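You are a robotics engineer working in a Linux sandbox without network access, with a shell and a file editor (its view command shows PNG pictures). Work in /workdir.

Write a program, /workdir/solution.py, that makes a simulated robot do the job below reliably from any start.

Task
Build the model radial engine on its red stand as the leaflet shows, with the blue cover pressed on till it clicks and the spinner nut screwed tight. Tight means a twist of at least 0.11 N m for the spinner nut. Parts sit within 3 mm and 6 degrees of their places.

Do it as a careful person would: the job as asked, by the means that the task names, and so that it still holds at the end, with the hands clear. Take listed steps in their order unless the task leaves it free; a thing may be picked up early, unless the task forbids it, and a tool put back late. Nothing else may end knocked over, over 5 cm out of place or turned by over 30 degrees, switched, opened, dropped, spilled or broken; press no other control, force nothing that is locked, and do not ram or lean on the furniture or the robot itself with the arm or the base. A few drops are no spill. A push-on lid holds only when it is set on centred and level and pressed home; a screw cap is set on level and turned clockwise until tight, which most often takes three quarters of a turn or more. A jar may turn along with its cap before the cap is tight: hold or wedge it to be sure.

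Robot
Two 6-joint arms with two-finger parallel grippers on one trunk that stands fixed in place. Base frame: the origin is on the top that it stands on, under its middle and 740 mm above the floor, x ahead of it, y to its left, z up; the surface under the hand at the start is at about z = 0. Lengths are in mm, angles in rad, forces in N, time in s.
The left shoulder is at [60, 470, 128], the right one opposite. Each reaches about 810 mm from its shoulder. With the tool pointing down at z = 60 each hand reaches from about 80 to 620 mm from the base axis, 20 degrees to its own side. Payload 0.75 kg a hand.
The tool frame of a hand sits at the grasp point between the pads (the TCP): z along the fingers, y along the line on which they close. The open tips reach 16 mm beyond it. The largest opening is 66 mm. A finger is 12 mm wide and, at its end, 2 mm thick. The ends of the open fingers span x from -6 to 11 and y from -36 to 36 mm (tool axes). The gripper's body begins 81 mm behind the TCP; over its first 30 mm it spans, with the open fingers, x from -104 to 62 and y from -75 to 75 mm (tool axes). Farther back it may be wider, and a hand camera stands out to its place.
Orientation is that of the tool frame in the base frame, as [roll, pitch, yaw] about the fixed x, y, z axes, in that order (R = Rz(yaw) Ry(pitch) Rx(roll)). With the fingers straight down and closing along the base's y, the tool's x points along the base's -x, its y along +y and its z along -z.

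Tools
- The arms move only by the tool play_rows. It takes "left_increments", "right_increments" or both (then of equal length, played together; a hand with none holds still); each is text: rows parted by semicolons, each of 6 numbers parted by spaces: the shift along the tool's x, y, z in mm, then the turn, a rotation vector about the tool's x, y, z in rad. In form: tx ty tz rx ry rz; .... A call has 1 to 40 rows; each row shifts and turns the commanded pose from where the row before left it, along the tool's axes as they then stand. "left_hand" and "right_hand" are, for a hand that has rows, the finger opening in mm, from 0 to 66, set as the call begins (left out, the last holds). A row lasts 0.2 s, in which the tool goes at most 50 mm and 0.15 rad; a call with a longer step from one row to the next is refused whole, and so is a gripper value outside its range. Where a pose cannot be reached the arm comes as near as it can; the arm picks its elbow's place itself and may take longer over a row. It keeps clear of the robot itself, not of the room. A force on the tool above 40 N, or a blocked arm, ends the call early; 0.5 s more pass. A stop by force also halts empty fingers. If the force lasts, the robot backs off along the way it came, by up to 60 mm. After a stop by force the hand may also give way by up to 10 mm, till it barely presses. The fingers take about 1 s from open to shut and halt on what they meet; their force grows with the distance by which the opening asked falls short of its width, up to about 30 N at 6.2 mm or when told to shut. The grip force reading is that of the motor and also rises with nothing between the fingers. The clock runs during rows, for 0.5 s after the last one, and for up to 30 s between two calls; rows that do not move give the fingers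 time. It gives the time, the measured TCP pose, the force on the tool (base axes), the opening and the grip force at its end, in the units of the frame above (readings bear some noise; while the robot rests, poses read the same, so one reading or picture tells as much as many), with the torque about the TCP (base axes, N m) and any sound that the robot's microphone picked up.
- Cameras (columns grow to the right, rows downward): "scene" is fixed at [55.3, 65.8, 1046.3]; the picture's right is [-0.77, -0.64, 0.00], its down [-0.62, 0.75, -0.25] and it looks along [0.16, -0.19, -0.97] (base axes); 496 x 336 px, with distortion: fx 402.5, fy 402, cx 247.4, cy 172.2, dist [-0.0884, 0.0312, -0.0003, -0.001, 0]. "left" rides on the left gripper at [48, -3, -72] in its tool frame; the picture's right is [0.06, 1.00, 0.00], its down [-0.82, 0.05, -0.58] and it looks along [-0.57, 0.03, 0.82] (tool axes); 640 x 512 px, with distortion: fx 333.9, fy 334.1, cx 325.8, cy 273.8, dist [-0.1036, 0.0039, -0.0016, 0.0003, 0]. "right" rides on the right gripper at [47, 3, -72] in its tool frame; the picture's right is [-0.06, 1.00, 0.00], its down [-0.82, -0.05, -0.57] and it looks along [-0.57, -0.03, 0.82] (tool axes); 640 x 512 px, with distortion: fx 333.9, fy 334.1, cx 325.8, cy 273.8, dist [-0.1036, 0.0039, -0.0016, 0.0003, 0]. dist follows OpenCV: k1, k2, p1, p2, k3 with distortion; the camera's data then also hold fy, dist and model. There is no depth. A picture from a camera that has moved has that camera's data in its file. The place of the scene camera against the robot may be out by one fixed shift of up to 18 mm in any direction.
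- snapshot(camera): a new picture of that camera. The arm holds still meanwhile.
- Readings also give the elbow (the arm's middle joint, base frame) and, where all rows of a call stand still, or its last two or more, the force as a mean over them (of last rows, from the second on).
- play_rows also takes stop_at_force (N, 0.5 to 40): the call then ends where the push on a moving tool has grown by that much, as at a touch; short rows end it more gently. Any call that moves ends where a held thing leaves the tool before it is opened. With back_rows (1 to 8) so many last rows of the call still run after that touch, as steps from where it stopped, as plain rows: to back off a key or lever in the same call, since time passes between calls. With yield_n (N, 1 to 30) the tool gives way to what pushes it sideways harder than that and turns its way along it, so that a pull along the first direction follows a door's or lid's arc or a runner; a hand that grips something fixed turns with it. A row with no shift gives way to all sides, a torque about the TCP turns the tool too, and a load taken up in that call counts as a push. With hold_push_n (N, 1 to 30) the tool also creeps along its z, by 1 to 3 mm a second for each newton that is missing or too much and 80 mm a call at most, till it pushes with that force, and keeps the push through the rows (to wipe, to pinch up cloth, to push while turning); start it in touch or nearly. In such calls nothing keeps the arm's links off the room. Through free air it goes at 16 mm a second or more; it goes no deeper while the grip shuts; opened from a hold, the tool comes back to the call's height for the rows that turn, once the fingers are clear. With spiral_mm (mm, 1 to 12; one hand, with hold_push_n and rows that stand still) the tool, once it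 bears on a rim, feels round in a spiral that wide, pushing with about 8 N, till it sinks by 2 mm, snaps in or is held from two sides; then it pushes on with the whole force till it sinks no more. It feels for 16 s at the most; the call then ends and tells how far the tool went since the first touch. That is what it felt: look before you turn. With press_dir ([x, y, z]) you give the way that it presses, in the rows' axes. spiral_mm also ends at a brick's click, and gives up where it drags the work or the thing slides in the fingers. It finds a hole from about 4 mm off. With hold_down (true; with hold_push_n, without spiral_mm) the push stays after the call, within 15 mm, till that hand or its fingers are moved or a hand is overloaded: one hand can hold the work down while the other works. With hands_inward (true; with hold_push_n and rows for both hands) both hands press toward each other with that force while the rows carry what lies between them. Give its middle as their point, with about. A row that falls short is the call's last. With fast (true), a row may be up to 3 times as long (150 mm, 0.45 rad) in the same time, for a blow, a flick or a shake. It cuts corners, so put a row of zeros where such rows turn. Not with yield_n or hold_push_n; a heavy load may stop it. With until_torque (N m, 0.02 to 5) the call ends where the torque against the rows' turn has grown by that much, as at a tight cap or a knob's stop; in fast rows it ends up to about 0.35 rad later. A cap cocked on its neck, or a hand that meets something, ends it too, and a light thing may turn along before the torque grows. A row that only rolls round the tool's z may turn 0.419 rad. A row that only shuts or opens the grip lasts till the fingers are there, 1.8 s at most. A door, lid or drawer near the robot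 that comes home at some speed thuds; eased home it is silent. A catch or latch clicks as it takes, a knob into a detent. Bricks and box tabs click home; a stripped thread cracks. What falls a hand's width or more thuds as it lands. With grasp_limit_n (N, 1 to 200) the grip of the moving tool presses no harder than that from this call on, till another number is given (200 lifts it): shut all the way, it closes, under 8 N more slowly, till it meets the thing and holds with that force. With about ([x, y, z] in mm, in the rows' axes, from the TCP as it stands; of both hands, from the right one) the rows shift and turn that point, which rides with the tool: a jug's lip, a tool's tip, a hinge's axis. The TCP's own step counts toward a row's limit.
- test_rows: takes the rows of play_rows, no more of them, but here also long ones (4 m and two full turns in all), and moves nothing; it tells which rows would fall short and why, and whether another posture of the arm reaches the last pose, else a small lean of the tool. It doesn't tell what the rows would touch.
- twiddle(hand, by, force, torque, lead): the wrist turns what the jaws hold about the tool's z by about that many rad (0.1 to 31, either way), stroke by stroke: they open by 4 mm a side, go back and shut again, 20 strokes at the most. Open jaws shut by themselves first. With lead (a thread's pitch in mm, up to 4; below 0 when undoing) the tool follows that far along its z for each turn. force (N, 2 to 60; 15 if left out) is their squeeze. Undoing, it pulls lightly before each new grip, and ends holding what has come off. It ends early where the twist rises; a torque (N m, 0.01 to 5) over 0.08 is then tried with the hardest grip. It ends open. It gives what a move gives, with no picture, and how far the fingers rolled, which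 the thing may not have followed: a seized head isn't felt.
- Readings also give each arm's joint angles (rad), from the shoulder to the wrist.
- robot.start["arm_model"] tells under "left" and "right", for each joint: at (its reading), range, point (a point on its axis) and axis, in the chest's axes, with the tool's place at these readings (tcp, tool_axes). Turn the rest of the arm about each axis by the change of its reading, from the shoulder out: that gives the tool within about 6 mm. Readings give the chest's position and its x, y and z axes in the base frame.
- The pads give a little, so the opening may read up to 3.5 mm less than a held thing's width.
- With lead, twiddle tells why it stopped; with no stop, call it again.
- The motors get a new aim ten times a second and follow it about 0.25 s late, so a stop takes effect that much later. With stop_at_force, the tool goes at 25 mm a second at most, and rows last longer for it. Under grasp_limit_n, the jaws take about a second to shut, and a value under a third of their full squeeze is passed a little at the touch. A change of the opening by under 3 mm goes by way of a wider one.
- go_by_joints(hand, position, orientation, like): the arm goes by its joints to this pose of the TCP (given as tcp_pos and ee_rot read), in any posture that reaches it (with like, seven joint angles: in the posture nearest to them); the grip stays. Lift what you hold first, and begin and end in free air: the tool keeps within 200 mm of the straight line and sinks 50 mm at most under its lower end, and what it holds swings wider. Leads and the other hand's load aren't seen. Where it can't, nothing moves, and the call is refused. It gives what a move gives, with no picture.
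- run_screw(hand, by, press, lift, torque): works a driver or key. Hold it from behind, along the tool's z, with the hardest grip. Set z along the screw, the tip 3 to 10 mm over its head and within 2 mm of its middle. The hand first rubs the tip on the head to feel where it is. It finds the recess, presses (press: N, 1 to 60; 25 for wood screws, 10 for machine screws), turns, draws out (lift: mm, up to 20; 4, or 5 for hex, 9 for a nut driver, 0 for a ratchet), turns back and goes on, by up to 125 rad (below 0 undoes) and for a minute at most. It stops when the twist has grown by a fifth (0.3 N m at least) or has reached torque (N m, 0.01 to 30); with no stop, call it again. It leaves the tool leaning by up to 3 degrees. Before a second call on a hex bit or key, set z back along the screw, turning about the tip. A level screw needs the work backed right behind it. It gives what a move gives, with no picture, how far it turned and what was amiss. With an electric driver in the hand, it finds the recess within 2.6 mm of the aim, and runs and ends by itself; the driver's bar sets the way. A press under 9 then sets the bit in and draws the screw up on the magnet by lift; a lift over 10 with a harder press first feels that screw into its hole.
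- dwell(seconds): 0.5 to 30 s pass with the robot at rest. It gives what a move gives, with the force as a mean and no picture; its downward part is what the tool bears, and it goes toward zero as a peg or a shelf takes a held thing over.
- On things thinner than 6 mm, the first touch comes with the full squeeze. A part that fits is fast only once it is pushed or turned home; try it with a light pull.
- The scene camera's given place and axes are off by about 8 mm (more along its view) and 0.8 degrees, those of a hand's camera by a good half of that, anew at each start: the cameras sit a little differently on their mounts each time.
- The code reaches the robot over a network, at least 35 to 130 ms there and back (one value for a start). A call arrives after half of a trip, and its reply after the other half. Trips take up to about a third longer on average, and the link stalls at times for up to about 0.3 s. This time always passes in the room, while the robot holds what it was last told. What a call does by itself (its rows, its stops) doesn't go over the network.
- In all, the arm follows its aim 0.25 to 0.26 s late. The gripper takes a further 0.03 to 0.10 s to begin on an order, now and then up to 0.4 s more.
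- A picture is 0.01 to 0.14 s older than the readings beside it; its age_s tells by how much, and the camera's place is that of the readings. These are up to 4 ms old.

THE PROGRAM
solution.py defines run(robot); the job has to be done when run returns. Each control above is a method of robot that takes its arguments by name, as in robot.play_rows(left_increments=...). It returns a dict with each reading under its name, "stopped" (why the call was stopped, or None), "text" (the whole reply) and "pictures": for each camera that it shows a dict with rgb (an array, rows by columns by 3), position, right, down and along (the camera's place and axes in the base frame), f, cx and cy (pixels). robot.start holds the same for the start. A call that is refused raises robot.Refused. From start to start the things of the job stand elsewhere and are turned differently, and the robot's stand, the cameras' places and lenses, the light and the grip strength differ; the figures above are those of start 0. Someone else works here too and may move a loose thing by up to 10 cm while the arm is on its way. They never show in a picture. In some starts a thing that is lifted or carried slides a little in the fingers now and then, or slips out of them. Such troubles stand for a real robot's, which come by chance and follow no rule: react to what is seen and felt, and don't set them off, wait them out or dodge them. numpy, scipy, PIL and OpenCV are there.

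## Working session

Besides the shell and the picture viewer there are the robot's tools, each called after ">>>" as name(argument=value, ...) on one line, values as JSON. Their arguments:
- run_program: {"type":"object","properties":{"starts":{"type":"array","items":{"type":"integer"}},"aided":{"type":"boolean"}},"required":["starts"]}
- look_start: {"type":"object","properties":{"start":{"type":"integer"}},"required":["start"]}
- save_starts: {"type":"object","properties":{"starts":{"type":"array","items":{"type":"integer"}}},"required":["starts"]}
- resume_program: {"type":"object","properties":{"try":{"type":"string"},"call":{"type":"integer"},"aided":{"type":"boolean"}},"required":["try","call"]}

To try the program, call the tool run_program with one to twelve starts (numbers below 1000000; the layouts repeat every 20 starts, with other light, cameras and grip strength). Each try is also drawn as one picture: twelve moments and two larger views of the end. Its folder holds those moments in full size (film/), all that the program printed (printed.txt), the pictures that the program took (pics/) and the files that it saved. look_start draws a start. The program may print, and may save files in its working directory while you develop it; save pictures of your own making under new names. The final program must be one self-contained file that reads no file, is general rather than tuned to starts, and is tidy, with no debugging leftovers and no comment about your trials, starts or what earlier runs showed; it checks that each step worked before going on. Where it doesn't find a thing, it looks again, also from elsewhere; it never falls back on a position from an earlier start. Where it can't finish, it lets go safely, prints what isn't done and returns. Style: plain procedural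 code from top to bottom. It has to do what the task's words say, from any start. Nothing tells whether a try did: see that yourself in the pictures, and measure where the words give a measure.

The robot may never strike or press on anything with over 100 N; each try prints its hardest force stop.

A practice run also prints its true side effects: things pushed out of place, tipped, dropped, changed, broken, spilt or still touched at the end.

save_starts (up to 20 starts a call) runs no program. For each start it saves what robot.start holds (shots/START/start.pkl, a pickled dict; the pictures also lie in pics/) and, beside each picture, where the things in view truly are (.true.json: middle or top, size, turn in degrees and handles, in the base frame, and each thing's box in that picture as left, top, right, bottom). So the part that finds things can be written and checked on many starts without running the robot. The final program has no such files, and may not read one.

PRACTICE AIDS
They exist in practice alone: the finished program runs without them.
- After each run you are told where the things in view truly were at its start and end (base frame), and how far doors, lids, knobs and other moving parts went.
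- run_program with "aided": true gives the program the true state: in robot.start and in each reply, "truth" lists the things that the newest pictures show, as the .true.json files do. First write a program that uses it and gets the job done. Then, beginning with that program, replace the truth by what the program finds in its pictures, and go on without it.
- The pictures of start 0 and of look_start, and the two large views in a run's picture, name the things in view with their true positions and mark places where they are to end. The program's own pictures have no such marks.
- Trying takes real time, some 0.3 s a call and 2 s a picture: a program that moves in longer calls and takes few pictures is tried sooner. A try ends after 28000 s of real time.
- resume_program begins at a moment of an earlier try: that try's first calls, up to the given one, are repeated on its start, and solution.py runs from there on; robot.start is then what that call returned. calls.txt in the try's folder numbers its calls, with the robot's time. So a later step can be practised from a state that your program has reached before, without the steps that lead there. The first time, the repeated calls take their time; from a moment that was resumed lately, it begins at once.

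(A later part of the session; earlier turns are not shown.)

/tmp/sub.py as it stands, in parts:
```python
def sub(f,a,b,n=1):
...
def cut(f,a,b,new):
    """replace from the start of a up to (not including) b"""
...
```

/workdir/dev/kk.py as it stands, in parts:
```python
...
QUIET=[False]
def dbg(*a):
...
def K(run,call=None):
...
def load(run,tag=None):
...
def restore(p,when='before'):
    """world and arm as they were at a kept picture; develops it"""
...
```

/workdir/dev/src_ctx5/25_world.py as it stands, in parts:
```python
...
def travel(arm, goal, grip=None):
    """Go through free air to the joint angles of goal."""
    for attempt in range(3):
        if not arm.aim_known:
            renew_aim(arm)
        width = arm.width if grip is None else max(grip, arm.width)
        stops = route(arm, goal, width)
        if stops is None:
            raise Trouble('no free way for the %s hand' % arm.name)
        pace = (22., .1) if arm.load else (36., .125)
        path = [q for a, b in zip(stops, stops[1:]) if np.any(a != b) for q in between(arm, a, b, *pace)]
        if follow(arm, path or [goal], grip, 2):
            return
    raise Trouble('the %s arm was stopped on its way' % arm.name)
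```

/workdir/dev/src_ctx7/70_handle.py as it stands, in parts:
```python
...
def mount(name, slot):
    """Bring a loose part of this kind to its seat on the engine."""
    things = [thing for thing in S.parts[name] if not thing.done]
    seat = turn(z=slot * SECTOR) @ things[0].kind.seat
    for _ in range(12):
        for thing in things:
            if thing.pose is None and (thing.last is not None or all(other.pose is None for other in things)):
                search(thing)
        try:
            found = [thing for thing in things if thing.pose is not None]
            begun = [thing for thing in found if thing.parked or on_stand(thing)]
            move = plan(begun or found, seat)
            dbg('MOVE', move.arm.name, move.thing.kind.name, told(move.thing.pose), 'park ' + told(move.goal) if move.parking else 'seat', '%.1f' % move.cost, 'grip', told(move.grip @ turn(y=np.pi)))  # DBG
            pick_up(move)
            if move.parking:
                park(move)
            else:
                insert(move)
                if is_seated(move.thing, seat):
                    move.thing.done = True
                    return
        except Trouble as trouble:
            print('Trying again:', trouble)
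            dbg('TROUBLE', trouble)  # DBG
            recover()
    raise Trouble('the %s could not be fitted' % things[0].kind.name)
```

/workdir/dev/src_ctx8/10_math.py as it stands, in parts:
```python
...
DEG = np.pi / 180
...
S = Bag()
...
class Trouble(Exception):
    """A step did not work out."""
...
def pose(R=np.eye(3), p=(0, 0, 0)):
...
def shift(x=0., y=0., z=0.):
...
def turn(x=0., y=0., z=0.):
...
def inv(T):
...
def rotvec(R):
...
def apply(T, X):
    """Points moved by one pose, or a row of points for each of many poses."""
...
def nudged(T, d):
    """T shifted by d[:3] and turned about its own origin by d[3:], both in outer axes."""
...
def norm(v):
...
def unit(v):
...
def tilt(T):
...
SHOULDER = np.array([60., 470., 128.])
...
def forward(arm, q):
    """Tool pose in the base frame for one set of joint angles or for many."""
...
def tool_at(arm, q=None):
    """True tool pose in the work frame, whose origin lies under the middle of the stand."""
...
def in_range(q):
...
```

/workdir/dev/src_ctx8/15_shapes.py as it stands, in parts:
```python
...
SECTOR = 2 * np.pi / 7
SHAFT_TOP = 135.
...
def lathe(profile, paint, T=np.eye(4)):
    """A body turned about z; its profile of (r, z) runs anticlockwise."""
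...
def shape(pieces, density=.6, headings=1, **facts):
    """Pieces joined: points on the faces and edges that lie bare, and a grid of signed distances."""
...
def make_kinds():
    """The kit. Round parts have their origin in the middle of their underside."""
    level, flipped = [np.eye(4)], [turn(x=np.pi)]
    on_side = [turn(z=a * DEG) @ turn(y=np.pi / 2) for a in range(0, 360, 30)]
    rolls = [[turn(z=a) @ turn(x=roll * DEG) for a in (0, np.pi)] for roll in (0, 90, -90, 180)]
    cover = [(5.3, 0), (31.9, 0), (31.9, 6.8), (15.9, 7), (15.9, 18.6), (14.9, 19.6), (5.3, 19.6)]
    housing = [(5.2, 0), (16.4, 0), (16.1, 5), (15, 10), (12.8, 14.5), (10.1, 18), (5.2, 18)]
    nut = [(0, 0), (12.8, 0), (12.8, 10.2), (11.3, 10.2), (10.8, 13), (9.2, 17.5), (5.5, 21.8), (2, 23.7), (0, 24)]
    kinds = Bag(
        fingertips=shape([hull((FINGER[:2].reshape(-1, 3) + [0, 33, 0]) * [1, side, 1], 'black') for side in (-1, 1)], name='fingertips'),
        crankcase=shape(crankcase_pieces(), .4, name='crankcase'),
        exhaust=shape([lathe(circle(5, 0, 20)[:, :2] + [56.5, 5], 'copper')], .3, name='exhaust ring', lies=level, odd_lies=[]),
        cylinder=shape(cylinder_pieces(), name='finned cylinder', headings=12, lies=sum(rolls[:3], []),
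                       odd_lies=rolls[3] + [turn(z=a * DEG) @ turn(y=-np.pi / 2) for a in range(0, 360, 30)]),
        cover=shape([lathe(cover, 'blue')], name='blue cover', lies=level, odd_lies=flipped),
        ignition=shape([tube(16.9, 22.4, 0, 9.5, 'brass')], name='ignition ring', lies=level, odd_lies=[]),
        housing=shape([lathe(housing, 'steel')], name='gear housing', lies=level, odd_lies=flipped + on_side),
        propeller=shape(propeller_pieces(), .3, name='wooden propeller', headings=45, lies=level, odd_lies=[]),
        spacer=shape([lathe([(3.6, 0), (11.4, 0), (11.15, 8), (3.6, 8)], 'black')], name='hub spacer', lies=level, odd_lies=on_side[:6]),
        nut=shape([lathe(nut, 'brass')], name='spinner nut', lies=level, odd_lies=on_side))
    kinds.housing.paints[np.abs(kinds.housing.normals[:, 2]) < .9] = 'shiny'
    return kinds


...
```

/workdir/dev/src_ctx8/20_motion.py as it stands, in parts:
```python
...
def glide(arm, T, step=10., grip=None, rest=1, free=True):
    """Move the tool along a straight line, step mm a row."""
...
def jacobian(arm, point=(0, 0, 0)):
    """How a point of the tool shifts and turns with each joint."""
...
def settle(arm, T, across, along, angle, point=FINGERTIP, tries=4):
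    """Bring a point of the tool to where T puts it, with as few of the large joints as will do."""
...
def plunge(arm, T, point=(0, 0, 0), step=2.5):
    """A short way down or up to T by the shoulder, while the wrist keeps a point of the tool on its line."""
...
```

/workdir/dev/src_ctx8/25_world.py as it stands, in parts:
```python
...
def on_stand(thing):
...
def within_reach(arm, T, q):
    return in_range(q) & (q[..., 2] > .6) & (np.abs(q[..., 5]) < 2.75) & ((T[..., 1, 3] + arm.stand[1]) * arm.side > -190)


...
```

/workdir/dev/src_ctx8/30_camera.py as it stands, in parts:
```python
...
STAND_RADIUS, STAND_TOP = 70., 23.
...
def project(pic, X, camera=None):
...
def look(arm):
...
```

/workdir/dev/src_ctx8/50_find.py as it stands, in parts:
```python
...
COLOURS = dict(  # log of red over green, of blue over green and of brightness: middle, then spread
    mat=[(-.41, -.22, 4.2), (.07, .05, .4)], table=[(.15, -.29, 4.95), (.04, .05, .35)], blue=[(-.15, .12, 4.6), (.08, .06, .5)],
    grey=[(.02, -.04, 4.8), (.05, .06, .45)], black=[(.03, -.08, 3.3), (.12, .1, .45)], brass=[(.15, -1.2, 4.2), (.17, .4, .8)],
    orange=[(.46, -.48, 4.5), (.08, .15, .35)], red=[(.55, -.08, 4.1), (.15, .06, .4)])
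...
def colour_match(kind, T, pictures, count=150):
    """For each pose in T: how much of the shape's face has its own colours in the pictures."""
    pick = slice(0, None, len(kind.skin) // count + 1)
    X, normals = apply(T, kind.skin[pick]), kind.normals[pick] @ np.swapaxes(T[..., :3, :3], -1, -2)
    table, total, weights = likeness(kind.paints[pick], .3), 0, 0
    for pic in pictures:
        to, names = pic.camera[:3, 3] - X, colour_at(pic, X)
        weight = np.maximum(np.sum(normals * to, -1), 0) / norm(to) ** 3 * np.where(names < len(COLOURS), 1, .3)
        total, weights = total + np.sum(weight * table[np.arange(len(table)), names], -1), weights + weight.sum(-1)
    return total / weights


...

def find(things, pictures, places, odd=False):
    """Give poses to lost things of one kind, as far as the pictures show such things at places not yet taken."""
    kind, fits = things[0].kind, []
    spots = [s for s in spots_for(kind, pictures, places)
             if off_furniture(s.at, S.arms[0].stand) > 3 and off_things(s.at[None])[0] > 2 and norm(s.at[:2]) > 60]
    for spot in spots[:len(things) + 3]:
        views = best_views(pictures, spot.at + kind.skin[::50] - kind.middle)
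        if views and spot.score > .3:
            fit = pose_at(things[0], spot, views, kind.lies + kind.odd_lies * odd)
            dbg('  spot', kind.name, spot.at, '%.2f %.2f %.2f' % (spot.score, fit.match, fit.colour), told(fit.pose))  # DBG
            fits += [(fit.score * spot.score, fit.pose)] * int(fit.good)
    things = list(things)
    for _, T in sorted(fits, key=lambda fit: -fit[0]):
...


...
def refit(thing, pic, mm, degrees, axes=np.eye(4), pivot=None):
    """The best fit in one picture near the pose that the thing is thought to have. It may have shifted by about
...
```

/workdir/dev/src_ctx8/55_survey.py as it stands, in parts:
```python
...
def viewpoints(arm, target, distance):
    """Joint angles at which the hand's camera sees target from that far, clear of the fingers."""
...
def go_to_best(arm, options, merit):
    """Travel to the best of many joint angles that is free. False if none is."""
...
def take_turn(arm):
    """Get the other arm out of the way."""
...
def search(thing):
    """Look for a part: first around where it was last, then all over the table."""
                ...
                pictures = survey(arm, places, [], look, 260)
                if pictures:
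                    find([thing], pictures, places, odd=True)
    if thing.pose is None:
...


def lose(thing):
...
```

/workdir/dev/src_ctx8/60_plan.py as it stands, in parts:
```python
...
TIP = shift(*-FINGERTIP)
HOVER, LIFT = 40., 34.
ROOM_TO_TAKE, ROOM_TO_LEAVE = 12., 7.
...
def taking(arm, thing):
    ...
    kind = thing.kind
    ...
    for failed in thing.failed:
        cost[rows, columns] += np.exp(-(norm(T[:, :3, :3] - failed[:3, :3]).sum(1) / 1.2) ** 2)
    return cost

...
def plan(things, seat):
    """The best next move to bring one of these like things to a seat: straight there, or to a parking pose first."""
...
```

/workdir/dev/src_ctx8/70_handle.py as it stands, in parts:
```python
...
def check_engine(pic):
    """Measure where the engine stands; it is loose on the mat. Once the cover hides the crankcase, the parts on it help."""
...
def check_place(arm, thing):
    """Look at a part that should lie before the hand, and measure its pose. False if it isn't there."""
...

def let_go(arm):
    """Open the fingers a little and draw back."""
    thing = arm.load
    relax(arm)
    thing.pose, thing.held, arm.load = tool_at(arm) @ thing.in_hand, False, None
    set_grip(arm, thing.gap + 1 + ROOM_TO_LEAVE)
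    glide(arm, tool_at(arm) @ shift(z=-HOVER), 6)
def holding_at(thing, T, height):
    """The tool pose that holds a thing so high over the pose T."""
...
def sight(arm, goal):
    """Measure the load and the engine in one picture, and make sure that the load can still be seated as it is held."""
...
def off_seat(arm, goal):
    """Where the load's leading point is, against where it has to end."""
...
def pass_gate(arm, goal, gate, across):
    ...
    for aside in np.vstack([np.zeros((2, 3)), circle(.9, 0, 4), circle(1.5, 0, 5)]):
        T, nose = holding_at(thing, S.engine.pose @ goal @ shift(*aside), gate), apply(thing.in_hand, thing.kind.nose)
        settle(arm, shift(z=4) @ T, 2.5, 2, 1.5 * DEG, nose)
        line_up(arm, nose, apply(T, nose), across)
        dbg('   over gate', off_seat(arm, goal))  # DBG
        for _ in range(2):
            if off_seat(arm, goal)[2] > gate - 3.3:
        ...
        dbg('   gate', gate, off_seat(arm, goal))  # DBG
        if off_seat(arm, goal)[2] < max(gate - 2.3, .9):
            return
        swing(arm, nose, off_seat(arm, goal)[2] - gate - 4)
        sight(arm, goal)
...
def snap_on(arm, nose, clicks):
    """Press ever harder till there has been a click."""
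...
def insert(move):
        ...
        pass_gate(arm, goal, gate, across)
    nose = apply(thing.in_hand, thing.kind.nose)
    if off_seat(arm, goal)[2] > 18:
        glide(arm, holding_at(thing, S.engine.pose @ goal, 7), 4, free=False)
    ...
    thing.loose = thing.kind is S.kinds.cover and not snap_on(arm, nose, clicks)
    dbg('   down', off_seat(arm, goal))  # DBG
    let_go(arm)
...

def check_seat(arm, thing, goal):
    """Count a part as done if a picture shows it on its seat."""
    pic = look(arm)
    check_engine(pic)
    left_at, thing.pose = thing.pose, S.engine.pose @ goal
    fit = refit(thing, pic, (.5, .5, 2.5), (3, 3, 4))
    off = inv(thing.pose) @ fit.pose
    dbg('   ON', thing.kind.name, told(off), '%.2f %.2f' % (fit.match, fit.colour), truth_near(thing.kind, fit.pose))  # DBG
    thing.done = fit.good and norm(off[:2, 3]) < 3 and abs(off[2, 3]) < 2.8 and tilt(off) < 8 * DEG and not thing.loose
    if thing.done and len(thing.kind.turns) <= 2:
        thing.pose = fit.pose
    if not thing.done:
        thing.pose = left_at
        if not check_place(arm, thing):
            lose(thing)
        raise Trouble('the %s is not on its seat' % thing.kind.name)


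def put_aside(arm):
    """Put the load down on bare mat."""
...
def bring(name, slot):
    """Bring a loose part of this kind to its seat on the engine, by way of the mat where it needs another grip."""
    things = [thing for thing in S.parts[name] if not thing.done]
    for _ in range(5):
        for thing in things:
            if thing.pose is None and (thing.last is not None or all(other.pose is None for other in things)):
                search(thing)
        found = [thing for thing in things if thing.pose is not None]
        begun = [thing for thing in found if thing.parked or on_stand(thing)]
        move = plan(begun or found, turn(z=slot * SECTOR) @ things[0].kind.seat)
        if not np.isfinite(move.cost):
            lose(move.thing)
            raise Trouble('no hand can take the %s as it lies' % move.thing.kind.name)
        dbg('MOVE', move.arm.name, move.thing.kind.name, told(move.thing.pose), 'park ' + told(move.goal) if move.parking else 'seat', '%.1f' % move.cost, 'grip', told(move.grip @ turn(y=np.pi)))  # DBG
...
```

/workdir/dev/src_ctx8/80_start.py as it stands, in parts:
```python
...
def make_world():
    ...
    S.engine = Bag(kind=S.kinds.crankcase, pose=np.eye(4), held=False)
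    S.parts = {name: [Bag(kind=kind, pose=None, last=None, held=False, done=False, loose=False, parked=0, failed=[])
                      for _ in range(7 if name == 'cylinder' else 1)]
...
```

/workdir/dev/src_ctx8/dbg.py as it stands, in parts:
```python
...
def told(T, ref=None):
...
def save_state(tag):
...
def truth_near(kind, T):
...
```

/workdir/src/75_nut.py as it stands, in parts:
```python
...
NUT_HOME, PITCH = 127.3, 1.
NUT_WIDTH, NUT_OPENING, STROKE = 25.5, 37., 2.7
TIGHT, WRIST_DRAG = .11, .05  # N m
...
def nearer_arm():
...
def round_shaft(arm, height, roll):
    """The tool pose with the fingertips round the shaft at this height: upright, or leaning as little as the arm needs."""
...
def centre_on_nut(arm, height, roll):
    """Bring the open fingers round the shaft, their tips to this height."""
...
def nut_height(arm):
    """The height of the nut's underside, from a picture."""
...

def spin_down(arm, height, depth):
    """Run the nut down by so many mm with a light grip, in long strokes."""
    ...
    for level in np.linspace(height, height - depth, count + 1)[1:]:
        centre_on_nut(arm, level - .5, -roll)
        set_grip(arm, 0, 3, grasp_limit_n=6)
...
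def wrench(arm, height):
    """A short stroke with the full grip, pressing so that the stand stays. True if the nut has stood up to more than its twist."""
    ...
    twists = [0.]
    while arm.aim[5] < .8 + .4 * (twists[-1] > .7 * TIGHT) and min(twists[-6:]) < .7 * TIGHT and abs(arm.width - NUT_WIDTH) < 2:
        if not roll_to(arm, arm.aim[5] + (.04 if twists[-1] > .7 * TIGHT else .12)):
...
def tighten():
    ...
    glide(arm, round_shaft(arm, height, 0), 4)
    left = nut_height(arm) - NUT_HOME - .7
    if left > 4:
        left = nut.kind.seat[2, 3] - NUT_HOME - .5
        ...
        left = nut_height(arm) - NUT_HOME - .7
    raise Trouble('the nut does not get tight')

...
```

```bash
cd /workdir; awk -F'[][ ]+' '$2>=366 && $2<=460' runs/024_start108/dbg.txt | grep -v -E "lined|centred|squares" | cut -c1-185 | head -70
```

```text
[370  612]    engine (0.8 0.1 0.2 | 0.0 -0.3 0.0) 0.54 921 grid [0.79 0.45 0.84 0.08 0.13 0.05]
[370  612]    ON gear housing (0.2 0.7 3.0 | 1.2 0.3 0.1) 0.78 0.92 T:-1 +0 -3 z96 y70 t0 E0 0 0
[372  613]    engine (0.8 0.0 -0.2 | -0.0 -0.2 0.1) 0.55 925 grid [0.96 0.57 0.79 0.06 0.21 0.02]
[372  613]    place gear housing (1.1 -0.1 89.9 | 0.4 -1.5 -89.7) moved (0.1 0.3 0.9 | 1.6 -1.0 -0.0) 0.78 0.92 T:-1 +0 -3 z96 y70 t0 E0 0 0
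[372  613] TROUBLE the gear housing is not on its seat
[372  613] MOVE left gear housing (1.1 -0.1 89.9 | 0.4 -1.5 -89.7) seat 0.0 grip (3.1 0.0 17.5 | 0.0 -0.0 0.0)
[376  624]    engine (-0.2 0.4 -0.1 | -0.0 0.1 0.1) 0.55 772 grid [ 0.19  0.03 -0.19 -0.02 -0.   -0.02]
[376  624]    place gear housing (-0.9 0.1 90.8 | 0.2 0.0 0.4) moved (-1.5 -0.1 0.8 | -0.3 1.2 0.1) 0.63 0.96 T:+1 -0 -4 z96 y70 t0 E0 0 0
[381  630]    at grip [-0.75  0.33  0.68]
[382  632]    shut 30.5 33.3
[386  637]    in hand  (-1.1 0.1 1.9 | 0.5 -0.9 -0.0) 0.56 0.93 [0.54 0.55 0.55] w 30.5 T:-1 -0 -1 z149 y70 t0 E0 0 0
[389  640]    in hand  (-0.9 -0.1 1.5 | 1.2 -0.9 -0.0) 0.56 0.96 [0.55 0.55 0.56] w 30.5 T:-0 +0 -2 z151 y85 t1 E0 0 0
[389  640]    engine (-0.2 0.3 0.3 | -0.0 0.1 0.0) 0.58 767 grid [ 0.33 -0.08  0.03  0.    0.01 -0.05]
[392  643]    over gate [-0.62 -0.14 52.74]
[393  646]    by arm [-0.02 -0.1  41.94]
[395  647]    in hand  (-1.2 0.0 1.9 | 1.1 -1.2 -0.0) 0.61 0.94 [0.59 0.6  0.61] w 30.2 T:-0 -0 -1 z136 y85 t2 E0 0 0
[395  647]    engine (-0.3 0.3 0.5 | -0.0 0.1 0.0) 0.55 753 grid [ 0.34 -0.08  0.01 -0.06  0.02  0.  ]
[395  647]    gate 48.3 [ 0.12  0.06 41.06]
[398  650]    in hand  (-1.1 0.1 1.7 | 0.9 -1.6 -0.0) 0.62 0.95 [0.6  0.6  0.62] w 30.2 T:-0 -1 -1 z121 y85 t1 E0 0 0
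[398  650]    engine (-0.3 0.3 0.1 | -0.1 0.1 0.0) 0.52 717 grid [ 0.27 -0.23 -0.17 -0.02  0.01 -0.  ]
[408  659] TROUBLE the gear housing slipped out of the fingers
[419  676]   spot gear housing [-65.01  28.59  32.3 ] 0.46 0.42 0.83 (-58.5 21.8 31.1 | -127.1 53.0 79.9)
[419  676]   spot gear housing [-63.01 -35.41  32.3 ] 0.45 0.45 0.89 (-59.9 -28.4 32.6 | 56.1 101.5 -41.8)
[419  676]   spot gear housing [-13.01  70.59  32.3 ] 0.36 0.32 0.74 (-16.8 75.2 31.2 | 43.4 97.7 -27.2)
[419  676]   spot gear housing [ -1.01 -71.41  32.3 ] 0.33 0.66 0.84 (-6.7 -74.2 27.0 | -19.9 132.6 13.9)
[426  693]   spot gear housing [-14.51 -63.88  32.3 ] 0.45 0.55 0.69 (-14.0 -54.8 32.4 | -2.3 128.7 5.9)
[426  693]   spot gear housing [ 55.49 -51.88  32.3 ] 0.34 0.36 0.89 (59.4 -37.4 38.5 | 127.2 39.2 -83.4)
[445  728]   spot gear housing [ 41.99 -57.41  32.3 ] 0.52 0.51 0.91 (39.0 -55.1 31.8 | -35.1 110.1 20.3)
[445  728]   spot gear housing [-22.01 -73.41  32.3 ] 0.44 0.34 0.75 (-21.6 -63.8 33.7 | 87.8 90.6 -58.3)
[445  728]   spot gear housing [73.99  4.59 32.3 ] 0.36 0.42 0.87 (84.1 10.8 27.3 | -125.2 24.3 111.1)
[445  728] TROUBLE no hand can take the gear housing as it lies
[451  739]   spot gear housing [-14.01  74.59  32.3 ] 0.38 0.39 0.76 (-17.7 64.1 28.4 | -55.7 109.6 25.4)
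[451  739]   spot gear housing [ 33.99 -53.41  32.3 ] 0.34 0.40 0.74 (43.4 -60.4 38.7 | -132.7 33.2 98.7)
[451  739]   spot gear housing [55.99 54.59 32.3 ] 0.31 0.39 0.88 (52.7 56.4 27.4 | -46.9 109.4 33.4)
[451  739]   spot gear housing [ 47.99 -71.41  32.3 ] 0.31 0.39 0.82 (42.4 -65.7 31.2 | -1.1 112.7 2.4)
[451  739] TROUBLE no hand can take the gear housing as it lies
[457  748]   spot gear housing [41.99 52.59 32.3 ] 0.39 0.42 0.83 (44.0 43.8 39.5 | -98.5 83.4 54.3)
[457  748]   spot gear housing [ 21.99 -81.41  32.3 ] 0.39 0.63 0.96 (14.7 -81.7 31.8 | -20.0 126.1 13.2)
[457  748]   spot gear housing [-20.01  66.59  32.3 ] 0.32 0.75 0.81 (-28.7 75.2 37.7 | 99.1 72.7 -65.0)
[457  748] TROUBLE no hand can take the gear housing as it lies
```

```bash
cd /workdir; cat > /tmp/g.py <<'E'
exec(open("/workdir/dev/kk.py").read())
import re
QUIET[0]=True
make_world()
def cases(name):
    out=[]
    for d in sorted(glob.glob('/workdir/runs/024*')):
        for l in open(d+'/dbg.txt'):
            if '   ON '+name in l: out.append((os.path.basename(d),int(re.match(r'\[(\d+)',l)[1])))
    return out
def variants(key):
    if key=='spacer':
        for a,b,c,h in ((3.6,11.4,11.15,8),(3.6,11.55,11.3,8),(3.6,11.4,11.4,8),(3.5,11.5,11.5,8),(3.6,11.6,11.6,8),(3.6,11.4,11.15,8.6)):
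            yield (a,b,c,h),shape([lathe([(a, 0), (b, 0), (c, h), (a, h)], 'black')], name='hub spacer')
    if key=='housing':
        H=np.array([(5.2, 0), (16.4, 0), (16.1, 5), (15, 10), (12.8, 14.5), (10.1, 18), (5.2, 18)])
        for s,t,u,h in ((1,1,1,18),(1.015,1.015,1.015,18),(1.02,1,1,18),(1,1.03,1,18),(1,1,1.05,18),(1,1,1,19),(1,1,1,20)):
            G=H*[1,h/18]; G[1:5,0]*=s; G[5,0]*=t; G[[0,6],0]*=u
            k=shape([lathe(G,'steel')],name='gear housing'); k.paints[np.abs(k.normals[:, 2]) < .9] = 'shiny'
            yield (s,t,u,h),k
for key,name in (('spacer','hub spacer'),('housing','gear housing')):
    P=[K(r,c) for r,c in cases(name)]
    for par,k in variants(key):
        res=[]
        for p in P:
            restore(p,'after'); t=S.parts[key][0]; seat=getattr(S.kinds,key).seat; t.kind=k; t.pose=S.engine.pose@seat; t.held=False
            fit=refit(t,p,(.5,.5,2.5),(3,3,4)); off=inv(t.pose)@fit.pose
            res.append([off[2,3],norm(off[:2,3]),tilt(off)/DEG,fit.match])
        res=np.array(res); print(key,par,res.mean(0),res.std(0))
E
./py /tmp/g.py
```

```text
spacer (3.6, 11.4, 11.15, 8) [2.08 0.46 1.51 0.62] [0.53 0.21 0.67 0.04]
spacer (3.6, 11.55, 11.3, 8) [0.79 0.36 1.66 0.63] [0.5  0.2  0.96 0.04]
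spacer (3.6, 11.4, 11.4, 8) [0.5  0.38 1.74 0.63] [0.48 0.21 0.39 0.05]
spacer (3.5, 11.5, 11.5, 8) [-0.39  0.36  1.89  0.64] [0.51 0.2  0.51 0.04]
spacer (3.6, 11.6, 11.6, 8) [-1.11  0.37  1.74  0.63] [0.51 0.19 0.67 0.05]
spacer (3.6, 11.4, 11.15, 8.6) [1.5  0.42 1.73 0.62] [0.5  0.22 0.72 0.04]
housing (1, 1, 1, 18) [2.12 0.71 1.19 0.67] [0.73 0.5  1.18 0.07]
housing (1.015, 1.015, 1.015, 18) [0.9  0.73 1.91 0.67] [0.79 0.49 1.44 0.07]
housing (1.02, 1, 1, 18) [0.98 0.68 1.48 0.69] [0.84 0.43 1.13 0.06]
housing (1, 1.03, 1, 18) [1.19 0.86 2.72 0.6 ] [1.08 0.54 2.08 0.06]
housing (1, 1, 1.05, 18) [2.09 0.79 1.4  0.67] [0.68 0.5  1.35 0.07]
housing (1, 1, 1, 19) [1.54 1.   1.72 0.66] [0.83 0.52 1.33 0.07]
housing (1, 1, 1, 20) [0.91 0.85 1.35 0.64] [0.85 0.46 1.01 0.07]
```

```bash
cd /workdir; sed -n '/^39[6-9] /p;/^40[0-9] /p' runs/024_start108/calls.txt | cut -c1-150; head -3 runs/024_start108/calls.txt | cut -c1-200; cat > /tmp/g.py <<'E'
exec(open("/workdir/dev/kk.py").read())
log,aims=pickle.load(open('/workdir/runs/024_start108/log.pkl','rb'))
arm=Bag(shoulder=SHOULDER)
for c,t,name,ctl,tag,q,f,w,s in log:
    if name=='left' and 382<=c<=409: print(c,t,ctl,forward(arm,q)[:3,3],w,s,f[:3])
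E
./py /tmp/g.py; grep -h -E "   down|ON finned" runs/024*/dbg.txt | grep -B1 "ON finned" | grep -v '^--' | paste - - | sed 's/[][]/ /g' | awk '$6>2.6' | cut -c1-200
```

```text
396 649.3 s play_rows
397 650.5 s dwell
398 650.5 s snapshot
399 652.0 s go_by_joints
400 652.8 s go_by_joints
401 653.6 s go_by_joints
402 654.4 s go_by_joints
403 655.2 s go_by_joints
404 656.0 s go_by_joints
405 656.7 s go_by_joints
406 657.5 s go_by_joints
407 658.3 s go_by_joints
408 659.1 s go_by_joints
409 660.4 s play_rows
1 4.1 s go_by_joints
2 6.1 s go_by_joints
3 8.5 s play_rows
382 631.9 play_rows [326.4  49.1 109.9] 30.5 33.3 [ 2.4 -3.8  0.8]
383 634.1 play_rows [325.8  49.4 124.1] 30.5 32.4 [  7.3 -10.6  -3.4]
384 636.4 play_rows [325.8  48.5 161.8] 30.5 33.1 [-10.8  18.5  -7.7]
385 637.4 dwell [325.8  48.4 162. ] 30.5 33.1 [-10.8  17.4  -7.4]
387 639.2 play_rows [326.8  50.  164.1] 30.5 32.6 [-7.9 12.  -4.2]
388 640.3 dwell [326.9  49.9 164.2] 30.5 33.3 [-6.9 11.  -3.8]
390 641.7 go_by_joints [326.1  49.  159.7] 30.5 33.1 [-2.8  3.8  1.6]
391 642.5 go_by_joints [325.5  49.  159.4] 30.2 32.9 [-6.2  9.5 -6.5]
392 643.2 go_by_joints [326.1  49.3 159.9] 30.2 33.0 [  6.8 -11.1   4.4]
393 645.8 play_rows [326.9  49.  149.1] 30.2 32.9 [-1.9  5.1  0.7]
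394 646.9 dwell [326.8  49.  148.9] 30.2 33.4 [-2.1  2.9  1.2]
396 649.3 play_rows [326.2  49.8 133.5] 30.2 32.8 [ 12.3 -21.3   3. ]
397 650.5 dwell [326.1  49.9 133.6] 30.2 33.1 [ 13.4 -19.8   3.6]
399 652.0 go_by_joints [327.3  48.2 132.3] 30.2 33.0 [0.4 0.5 4.4]
400 652.8 go_by_joints [326.   50.6 131.5] 30.2 33.0 [-3.6  6.4 -5.5]
401 653.6 go_by_joints [326.   50.5 131.6] 30.2 33.4 [-1.5  2.3 -2.3]
402 654.4 go_by_joints [326.7  48.9 131.8] 30.2 33.0 [-2.7  2.8 -1. ]
403 655.2 go_by_joints [326.5  48.5 131.8] 30.2 33.0 [ 4.3 -7.3  0.3]
404 656.0 go_by_joints [325.7  50.2 132. ] 30.2 33.0 [-0.2  1.5 -2.6]
405 656.7 go_by_joints [326.9  49.1 131.7] 30.5 33.3 [ 3.4 -4.4  1.3]
406 657.5 go_by_joints [327.3  49.  131.7] 30.5 33.4 [ 3.6 -5.2  0.1]
407 658.3 go_by_joints [326.5  50.7 131.8] 30.5 32.3 [-0.6  3.1 -3.3]
408 659.1 go_by_joints [326.1  49.4 132.2] 5.5 33.2 [ 1.6 -3.7  2.8]
409 660.4 play_rows [326.1  49.2 132.4] 12.5 0.0 [-1.4  1.9 -0.4]
 296  482     down  0.29 0.07 3.32 	 301  488     ON finned cylinder (0.2 -0.1 0.9 | 0.4 2.4 0.1) 0.67 0.88 T:+1 +1 -1 z59 y155 t2 E1 0 0
 99  176     down  -0.07 -0.16  3.65 	 104  182     ON finned cylinder (-0.1 -0.1 -1.1 | -0.0 3.0 0.2) 0.63 0.93 T:+1 -0 -0 z59 y0 t2 E0 0 0
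 217  351     down  -0.44  1.07  4.97 	 222  357     ON finned cylinder (-0.1 0.2 0.8 | -1.7 3.2 -0.3) 0.62 0.86 T:-1 -0 -1 z61 y-103 t3 E0 0 0
 157  274     down  -0.57  0.63  3.17 	 162  279     ON finned cylinder (-0.2 -0.3 -0.5 | -0.4 2.9 -0.1) 0.65 0.65 T:-0 -1 -1 z59 y-51 t2 E0 0 0
 188  298     down   1.09 -0.72  3.86 	 193  303     ON finned cylinder (-0.4 -0.2 -0.3 | 1.1 3.3 0.0) 0.63 0.91 T:-1 +0 -1 z59 y103 t3 E0 0 0
 113  174     down  -0.22  0.26  5.42 	 118  180     ON finned cylinder (-0.2 0.1 4.0 | 2.6 3.9 -0.1) 0.62 0.93 T:+1 -0 -0 z63 y0 t4 E0 0 0
 141  207     down  -0.05  0.16  3.94 	 146  212     ON finned cylinder (-0.1 0.1 0.5 | -0.0 2.9 -0.2) 0.63 0.90 T:+1 -0 -0 z59 y0 t2 E0 0 0
 97  164     down  0.61 0.11 4.38 	 102  169     ON finned cylinder (-0.0 -0.1 3.2 | 2.1 3.5 -0.2) 0.65 0.91 T:+1 -0 -0 z62 y0 t4 E1 0 0
 136  205     down  -0.26  0.4   4.36 	 141  211     ON finned cylinder (-0.1 -0.1 2.7 | 1.8 3.6 -0.2) 0.63 0.92 T:+1 -1 +0 z62 y0 t3 E0 0 0
 304  457     down  0.34 0.57 5.   	 309  463     ON finned cylinder (-0.3 -0.0 -0.5 | -0.4 3.4 -0.0) 0.62 0.87 T:-1 -0 -1 z59 y-154 t2 E1 0 0
```

```bash
cd /workdir; cat > /tmp/g.py <<'E'
exec(open("/workdir/dev/kk.py").read())
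import re
QUIET[0]=True
rows=[]
for d in sorted(glob.glob('/workdir/runs/024*')):
    log,aims=pickle.load(open(d+'/log.pkl','rb')); Q={(c,n):q for c,t,n,ctl,tag,q,f,w,s in log}
    slot=None
    for l in open(d+'/dbg.txt'):
        c=int(re.match(r'\[(\d+)',l)[1])
        if 'STATE' in l: slot=int(l.split()[-3]) if 'cylinder' in l else None
        if slot is None: continue
        if 'over gate' in l: c0=c
        if '   gate' in l: cg=c
        if '   down' in l:
            z=float(re.findall(r'-?\d+\.?\d*',l.split('down')[1])[2])
            p=K(os.path.basename(d),cg); arm=restore(p,'after'); t=arm.load
            G=S.engine.pose@turn(z=slot*SECTOR)
            r=[rotvec(inv(G)@tool_at(arm,Q[k,arm.name])@t.in_hand)/DEG for k in (c0,c)]
            rows.append(np.r_[slot,arm.side,z,r[0],r[1]])
rows=np.array(rows); print(rows[np.argsort(-rows[:,2])][:14]); 
for s in range(7): print(s,rows[rows[:,0]==s].mean(0))
print(np.corrcoef(rows[:,2],rows[:,7])[0,1],np.corrcoef(rows[:,2],np.abs(rows[:,6]))[0,1],np.corrcoef(rows[:,2],np.abs(rows[:,8]))[0,1])
E
./py /tmp/g.py
```

```text
[[ 0.    1.    5.42  1.05  0.88 -0.19  2.17  1.83 -0.27]
 [ 4.    1.    5.   -3.91  1.02 -0.15 -5.34  0.89  0.5 ]
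 [ 5.    1.    4.97 -1.32  2.18  0.48 -2.2   3.12  0.17]
 [ 0.    1.    4.38  0.06 -0.46 -0.12  1.4   0.48 -0.26]
 [ 0.    1.    4.36  0.9   0.2   0.2   1.82  0.83 -0.63]
 [ 0.    1.    3.94  0.07  0.01 -0.08  1.63  1.43 -0.22]
 [ 2.    1.    3.86 -3.46  4.68  0.74 -2.82  3.7   0.14]
 [ 0.    1.    3.65  0.48  0.87 -0.3   1.61  1.93  0.08]
 [ 3.    1.    3.32 -0.71 -0.07  0.22 -1.34 -0.87  0.16]
 [ 6.    1.    3.17  2.29 -0.06  0.01  2.38  1.49 -0.03]
 [ 3.    1.    2.48  0.1   0.69 -0.27 -0.81 -0.42 -0.06]
 [ 5.    1.    2.41 -0.58  0.04  0.26 -1.46  1.28 -0.04]
 [ 4.   -1.    2.22  0.07  0.88 -0.32  1.26 -0.74 -0.24]
 [ 5.    1.    2.07 -0.67  1.1   0.95 -1.42  1.89  0.23]]
0 [ 0.    0.67  2.42  0.07  0.42  0.06  0.78  1.45 -0.15]
1 [ 1.    1.    1.13  0.27  0.89 -0.07  1.74  0.62 -0.17]
2 [ 2.    1.    1.6  -0.31  1.19  0.08  0.37 -0.38  0.06]
3 [ 3.    1.    1.68  0.21  0.11 -0.01 -0.73 -1.19  0.09]
4 [ 4.    0.4   1.84 -0.37  0.12 -0.05 -1.26 -0.46  0.06]
5 [ 5.    0.4   1.69 -0.44  0.59  0.17 -1.22  0.74  0.06]
6 [ 6.    0.4   1.27  0.32  0.64  0.19 -0.02  1.5   0.02]
0.28551889166130473 0.3862539157910915 0.30168358856307625
```

```bash
cd /workdir; python3 - <<'E'
exec(open('/tmp/sub.py').read())
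# models
sub('15_shapes.py',"housing = [(5.2, 0), (16.4, 0), (16.1, 5), (15, 10), (12.8, 14.5), (10.1, 18), (5.2, 18)]","housing = [(5.2, 0), (16.7, 0), (16.4, 5), (15.3, 10), (13.05, 14.7), (10.1, 18.4), (5.2, 18.4)]")
sub('15_shapes.py',"[(3.6, 0), (11.4, 0), (11.15, 8), (3.6, 8)]","[(3.6, 0), (11.45, 0), (11.4, 8), (3.6, 8)]")
# self collision
sub('25_world.py',"""    return in_range(q) & (q[..., 2] > .6) & (np.abs(q[..., 5]) < 2.75) & ((T[..., 1, 3] + arm.stand[1]) * arm.side > -190)""",
"""    \"\"\"Whether the arm is neither stretched, nor folded against itself, nor far over on the other's side.\"\"\"
    return (in_range(q) & (q[..., 2] > .6) & (q[..., 2] + .2 * q[..., 4] < 2.85) & (np.abs(q[..., 5]) < 2.75)
            & ((T[..., 1, 3] + arm.stand[1]) * arm.side > -190))""")
sub('60_plan.py',"cost[rows, columns] += np.exp(-(norm(T[:, :3, :3] - failed[:3, :3]).sum(1) / 1.2) ** 2)","cost[rows, columns] += 2 * np.exp(-(norm(T[:, :3, :3] - failed[:3, :3]).sum(1) / 1.2) ** 2)")
# gate
sub('70_handle.py',"""        T, nose = holding_at(thing, S.engine.pose @ goal @ shift(*aside), gate), apply(thing.in_hand, thing.kind.nose)
        settle(arm, shift(z=4) @ T, 2.5, 2, 1.5 * DEG, nose)
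""","""        T, nose = holding_at(thing, S.engine.pose @ goal @ shift(*aside), gate), apply(thing.in_hand, thing.kind.nose)
        rise = jacobian(arm, nose)[:, 1]
        lean = rise[3:] / rise[2] * (.7 * gate if gate < LAST_STRETCH else 0)  # the shoulder takes it back on the way down
        settle(arm, nudged(T @ shift(*nose), np.r_[0, 0, 4, lean]) @ shift(*-nose), 2.5, 2, 1.2 * DEG, nose)
""")
sub('70_handle.py',"""        if off_seat(arm, goal)[2] < max(gate - 2.3, .9):
            return
""","""        if off_seat(arm, goal)[2] < max(gate - 2.3, .6) or norm(off_seat(arm, goal) / [1.2, 1.2, 2.3]) < 1:
            return
""")
cut('70_handle.py',"    nose = apply(thing.in_hand, thing.kind.nose)\n    if off_seat(arm, goal)[2] > 18:","    dbg('   down'","""    for attempt in range(3):
        if attempt:
            sight(arm, goal)
        if attempt or off_seat(arm, goal)[2] > LAST_STRETCH:
            glide(arm, holding_at(thing, S.engine.pose @ goal, 7), 4, free=False)
        nose = apply(thing.in_hand, thing.kind.nose)
        plunge(arm, holding_at(thing, S.engine.pose @ goal, -2), nose)
        thing.loose = thing.kind is S.kinds.cover and not snap_on(arm, nose, clicks)
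        if off_seat(arm, goal)[2] < 3.3 and not thing.loose or S.clicks > clicks:
            break
        dbg('   STUCK', off_seat(arm, goal))  # DBG
""")
sub('60_plan.py',"HOVER, LIFT = 40., 34.","HOVER, LIFT, LAST_STRETCH = 40., 34., 19.")
sub('70_handle.py',"""    let_go(arm)
    check_seat(arm, thing, goal)
""","""    let_go(arm)
    if not check_seat(arm, thing, goal):
        if not check_place(arm, thing):
            lose(thing)
        raise Trouble('the %s is not on its seat' % thing.kind.name)
""")
cut('70_handle.py',"def check_seat","def put_aside",'''def check_seat(arm, thing, goal):
    """Count a part as done if a picture shows it on its seat."""
    pic = look(arm)
    check_engine(pic)
    left_at, thing.pose = thing.pose, S.engine.pose @ goal
    fit = refit(thing, pic, (.5, .5, 2.5), (3, 3, 4))
    off = inv(thing.pose) @ fit.pose
    dbg('   ON', thing.kind.name, told(off), '%.2f %.2f' % (fit.match, fit.colour), truth_near(thing.kind, fit.pose))  # DBG
    play = 2.5 if thing.kind is S.kinds.cylinder else 4
    thing.done = fit.good and norm(off[:2, 3]) < 3 and abs(off[2, 3]) < play and tilt(off) < 8 * DEG and not thing.loose
    if not thing.done:
        thing.pose = left_at
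    elif len(thing.kind.turns) <= 2:
        thing.pose = fit.pose
    return thing.done


''')
E
grep -n "play\b" src/70_handle.py | head
```

```text
206:    play = 2.5 if thing.kind is S.kinds.cylinder else 4
207:    thing.done = fit.good and norm(off[:2, 3]) < 3 and abs(off[2, 3]) < play and tilt(off) < 8 * DEG and not thing.loose
```

```bash
cd /workdir; python3 - <<'E'
exec(open('/tmp/sub.py').read())
cut('70_handle.py',"def check_seat","def put_aside",'''def check_seat(arm, thing, goal):
    """Count a part as done if a picture shows it on its seat, rather than on a ledge over it or where it was left."""
    pic, fits = look(arm), []
    check_engine(pic)
    seat = S.engine.pose @ goal
    guesses = [seat] + [shift(z=gate) @ seat for gate, _ in thing.kind.gates if gate > 8]
    if thing.pose is not None and norm((thing.pose - seat)[:3, 3]) > 4:
        guesses.append(thing.pose)
    for T in guesses:
        thing.pose = T
        fits.append(refit(thing, pic, *(((.5, .5, 2.5), (3, 3, 6)) if T is seat else ((1.5, 1.5, 2.5), (5, 5, 6)))))
    fit = max(fits, key=lambda fit: fit.good + fit.score + .05 * (fit is fits[0]))
    off = inv(seat) @ fit.pose
    dbg('   ON', thing.kind.name, told(off), '%.2f %.2f' % (fit.match, fit.colour), np.array([f.score for f in fits]), truth_near(thing.kind, fit.pose))  # DBG
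    slack = 2.5 if thing.kind is S.kinds.cylinder else 4
    thing.done = fit.good and norm(off[:2, 3]) < 3 and off[2, 3] < slack and tilt(off) < 8 * DEG and not thing.loose
    thing.pose = seat if thing.done and len(thing.kind.turns) > 2 else fit.pose
    if not fit.good:
        lose(thing)


def look_at_seat(thing, goal):
    """See whether a part that was lost over the engine has dropped onto it."""
    arm, target = nearer_arm(), apply(S.engine.pose @ goal, thing.kind.middle)
    take_turn(arm)
    options = viewpoints(arm, target, 165)
    steepness = unit((tool_at(arm, options) @ arm.mount)[:, :3, 3] - target)[:, 2]
    if go_to_best(arm, options, -np.abs(steepness - .9) - .02 * norm(options - arm.q)):
        check_seat(arm, thing, goal)


''')
sub('70_handle.py',"""    if not check_seat(arm, thing, goal):
        if not check_place(arm, thing):
            lose(thing)
""","""    check_seat(arm, thing, goal)
    if not thing.done:
""")
sub('70_handle.py',"thing.loose = thing.kind is S.kinds.cover and not snap_on(arm, nose, clicks)","thing.loose = thing.loose and not snap_on(arm, nose, clicks)")
sub('70_handle.py',"if off_seat(arm, goal)[2] < 3.3 and not thing.loose or S.clicks > clicks:","if not thing.loose and (off_seat(arm, goal)[2] < 3.3 or S.clicks > clicks):")
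sub('80_start.py',"loose=False","loose=name == 'cover'")
cut('70_handle.py',"    things = [thing for thing in S.parts[name] if not thing.done]","        found = [","""    things = [thing for thing in S.parts[name] if not thing.done]
    seat = turn(z=slot * SECTOR) @ things[0].kind.seat
    for _ in range(5):
        for thing in things:
            if thing.pose is None and thing.last is not None and norm(thing.last[:2]) < STAND_RADIUS + 30:
                look_at_seat(thing, seat)
                if thing.done:
                    return
            if thing.pose is None and (thing.last is not None or all(other.pose is None for other in things)):
                search(thing)
""")
sub('70_handle.py',"plan(begun or found, turn(z=slot * SECTOR) @ things[0].kind.seat)","plan(begun or found, seat)")
# mask the engine in searches
sub('50_find.py','''def find(things, pictures''','''def blank_engine(pic):
    """Take the colours of the engine and its parts out of a picture, lest they pass for a loose part's."""
    for thing in S.things:
        if thing.pose is not None and on_stand(thing):
            X = apply(thing.pose, thing.kind.skin)
            X = X[(X[:, 2] > STAND_TOP + 20) & (apply(inv(pic.camera), X)[:, 2] > 30)]
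            if len(X):
                cv2.fillConvexPoly(pic.names, cv2.convexHull(np.int32(project(pic, X))), len(COLOURS))


def find(things, pictures''')
sub('55_survey.py',"""                if pictures:
                    find(""","""                for pic in pictures:
                    blank_engine(pic)
                if pictures:
                    find(""")
cut('75_nut.py',"    left = nut_height(arm) - NUT_HOME - .7\n    if left > 4","    raise Trouble('the nut does not get tight')","""    if nut_height(arm) > nut.kind.seat[2, 3] - 1.3:
        spin_down(arm, nut.kind.seat[2, 3], NUT_HOME + .5)
    save_state('wrench')  # DBG
    for _ in range(16):
        height = nut_height(arm) - .7
        if height > NUT_HOME + 2.5:
            spin_down(arm, height, NUT_HOME + 1.3)
        elif wrench(arm, max(height, NUT_HOME)):
            return glide(arm, round_shaft(arm, SHAFT_TOP + HOVER, arm.q[5]), 6)
""")
cut('75_nut.py',"def spin_down","        centre_on_nut(arm, level",'''def spin_down(arm, high, low):
    """Run the nut down from one height to another with a light grip, in long strokes."""
    count = int((high - low) / PITCH * np.pi / STROKE) + 1
    roll = (high - low) / PITCH * np.pi / count
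    for level in np.linspace(high, low, count + 1)[1:]:
''')
sub('75_nut.py',"min(twists[-6:]) < .7 * TIGHT","min(twists[-8:]) < .7 * TIGHT")
E
./build.sh; cat dev/testplan.py | head -60
```

```text
2126 ../solution.py
exec(open('/workdir/dev/h.py').read())
import time
D=pickle.load(open('/workdir/dev/poses.pkl','rb'))
def grip_told(m): return told(m.grip@turn(y=np.pi))
for run in RUNS[int(sys.argv[1])::2]:
    if run.endswith('25'): continue
    make_world(); P=pics(run,'survey'); t0=time.time()
    for p in P: develop(Bag(green=p.mat),p)
    S.views=P; S.arms=[]
    for nm in ('left','right'):
        p=[p for p in P if p.arm==nm][-1]; a=mkarm(p); set_model(a,p.model); a.load=None; S.arms.append(a)
    for n,T,m,c,tl in D[run]:
        free=[t for t in S.things if t.kind.name==n and t.pose is None]
        if free: free[0].pose=levelled(free[0].kind,T)[0]
    print(run,centre_of(run)[:2]); left=[t for t in S.parts['cylinder'] if t.pose is not None]; s=''
    for name,k in [('exhaust',0)]+[('cylinder',k) for k in (0,1,6,2,5,3,4)]+[(n,0) for n in ('cover','ignition','housing','propeller','spacer','nut')]:
        things=left if name=='cylinder' else [t for t in S.parts[name] if t.pose is not None]
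        if not things: s+=' %s?'%name[:3]; continue
        seat=turn(z=k*SECTOR)@things[0].kind.seat; s+=' |%s%d'%(name[:3],k)
        for i in range(4):
            try: m=plan([t for t in things if t.parked] or things,seat)
            except Trouble as e: s+=' NONE'; break
            g=rotvec(m.grip@turn(y=np.pi)); z=m.grip[:3,2]
            s+=' %s%s%.1f'%(m.arm.name[0].upper(),'p' if m.parking else '',m.cost)+('' if name!='cylinder' else '(%s%d,%d)'%('f' if m.grip[0,0]<0 else 'h',-np.arcsin(z[0])/DEG,np.arctan2(z[1],-z[2])/DEG))
            m.thing.pose=m.goal; m.thing.parked+=m.parking
            if not m.parking:
                if name=='cylinder': left=[t for t in left if t is not m.thing]
                break
    print(s,' t%.0f'%(time.time()-t0))
```

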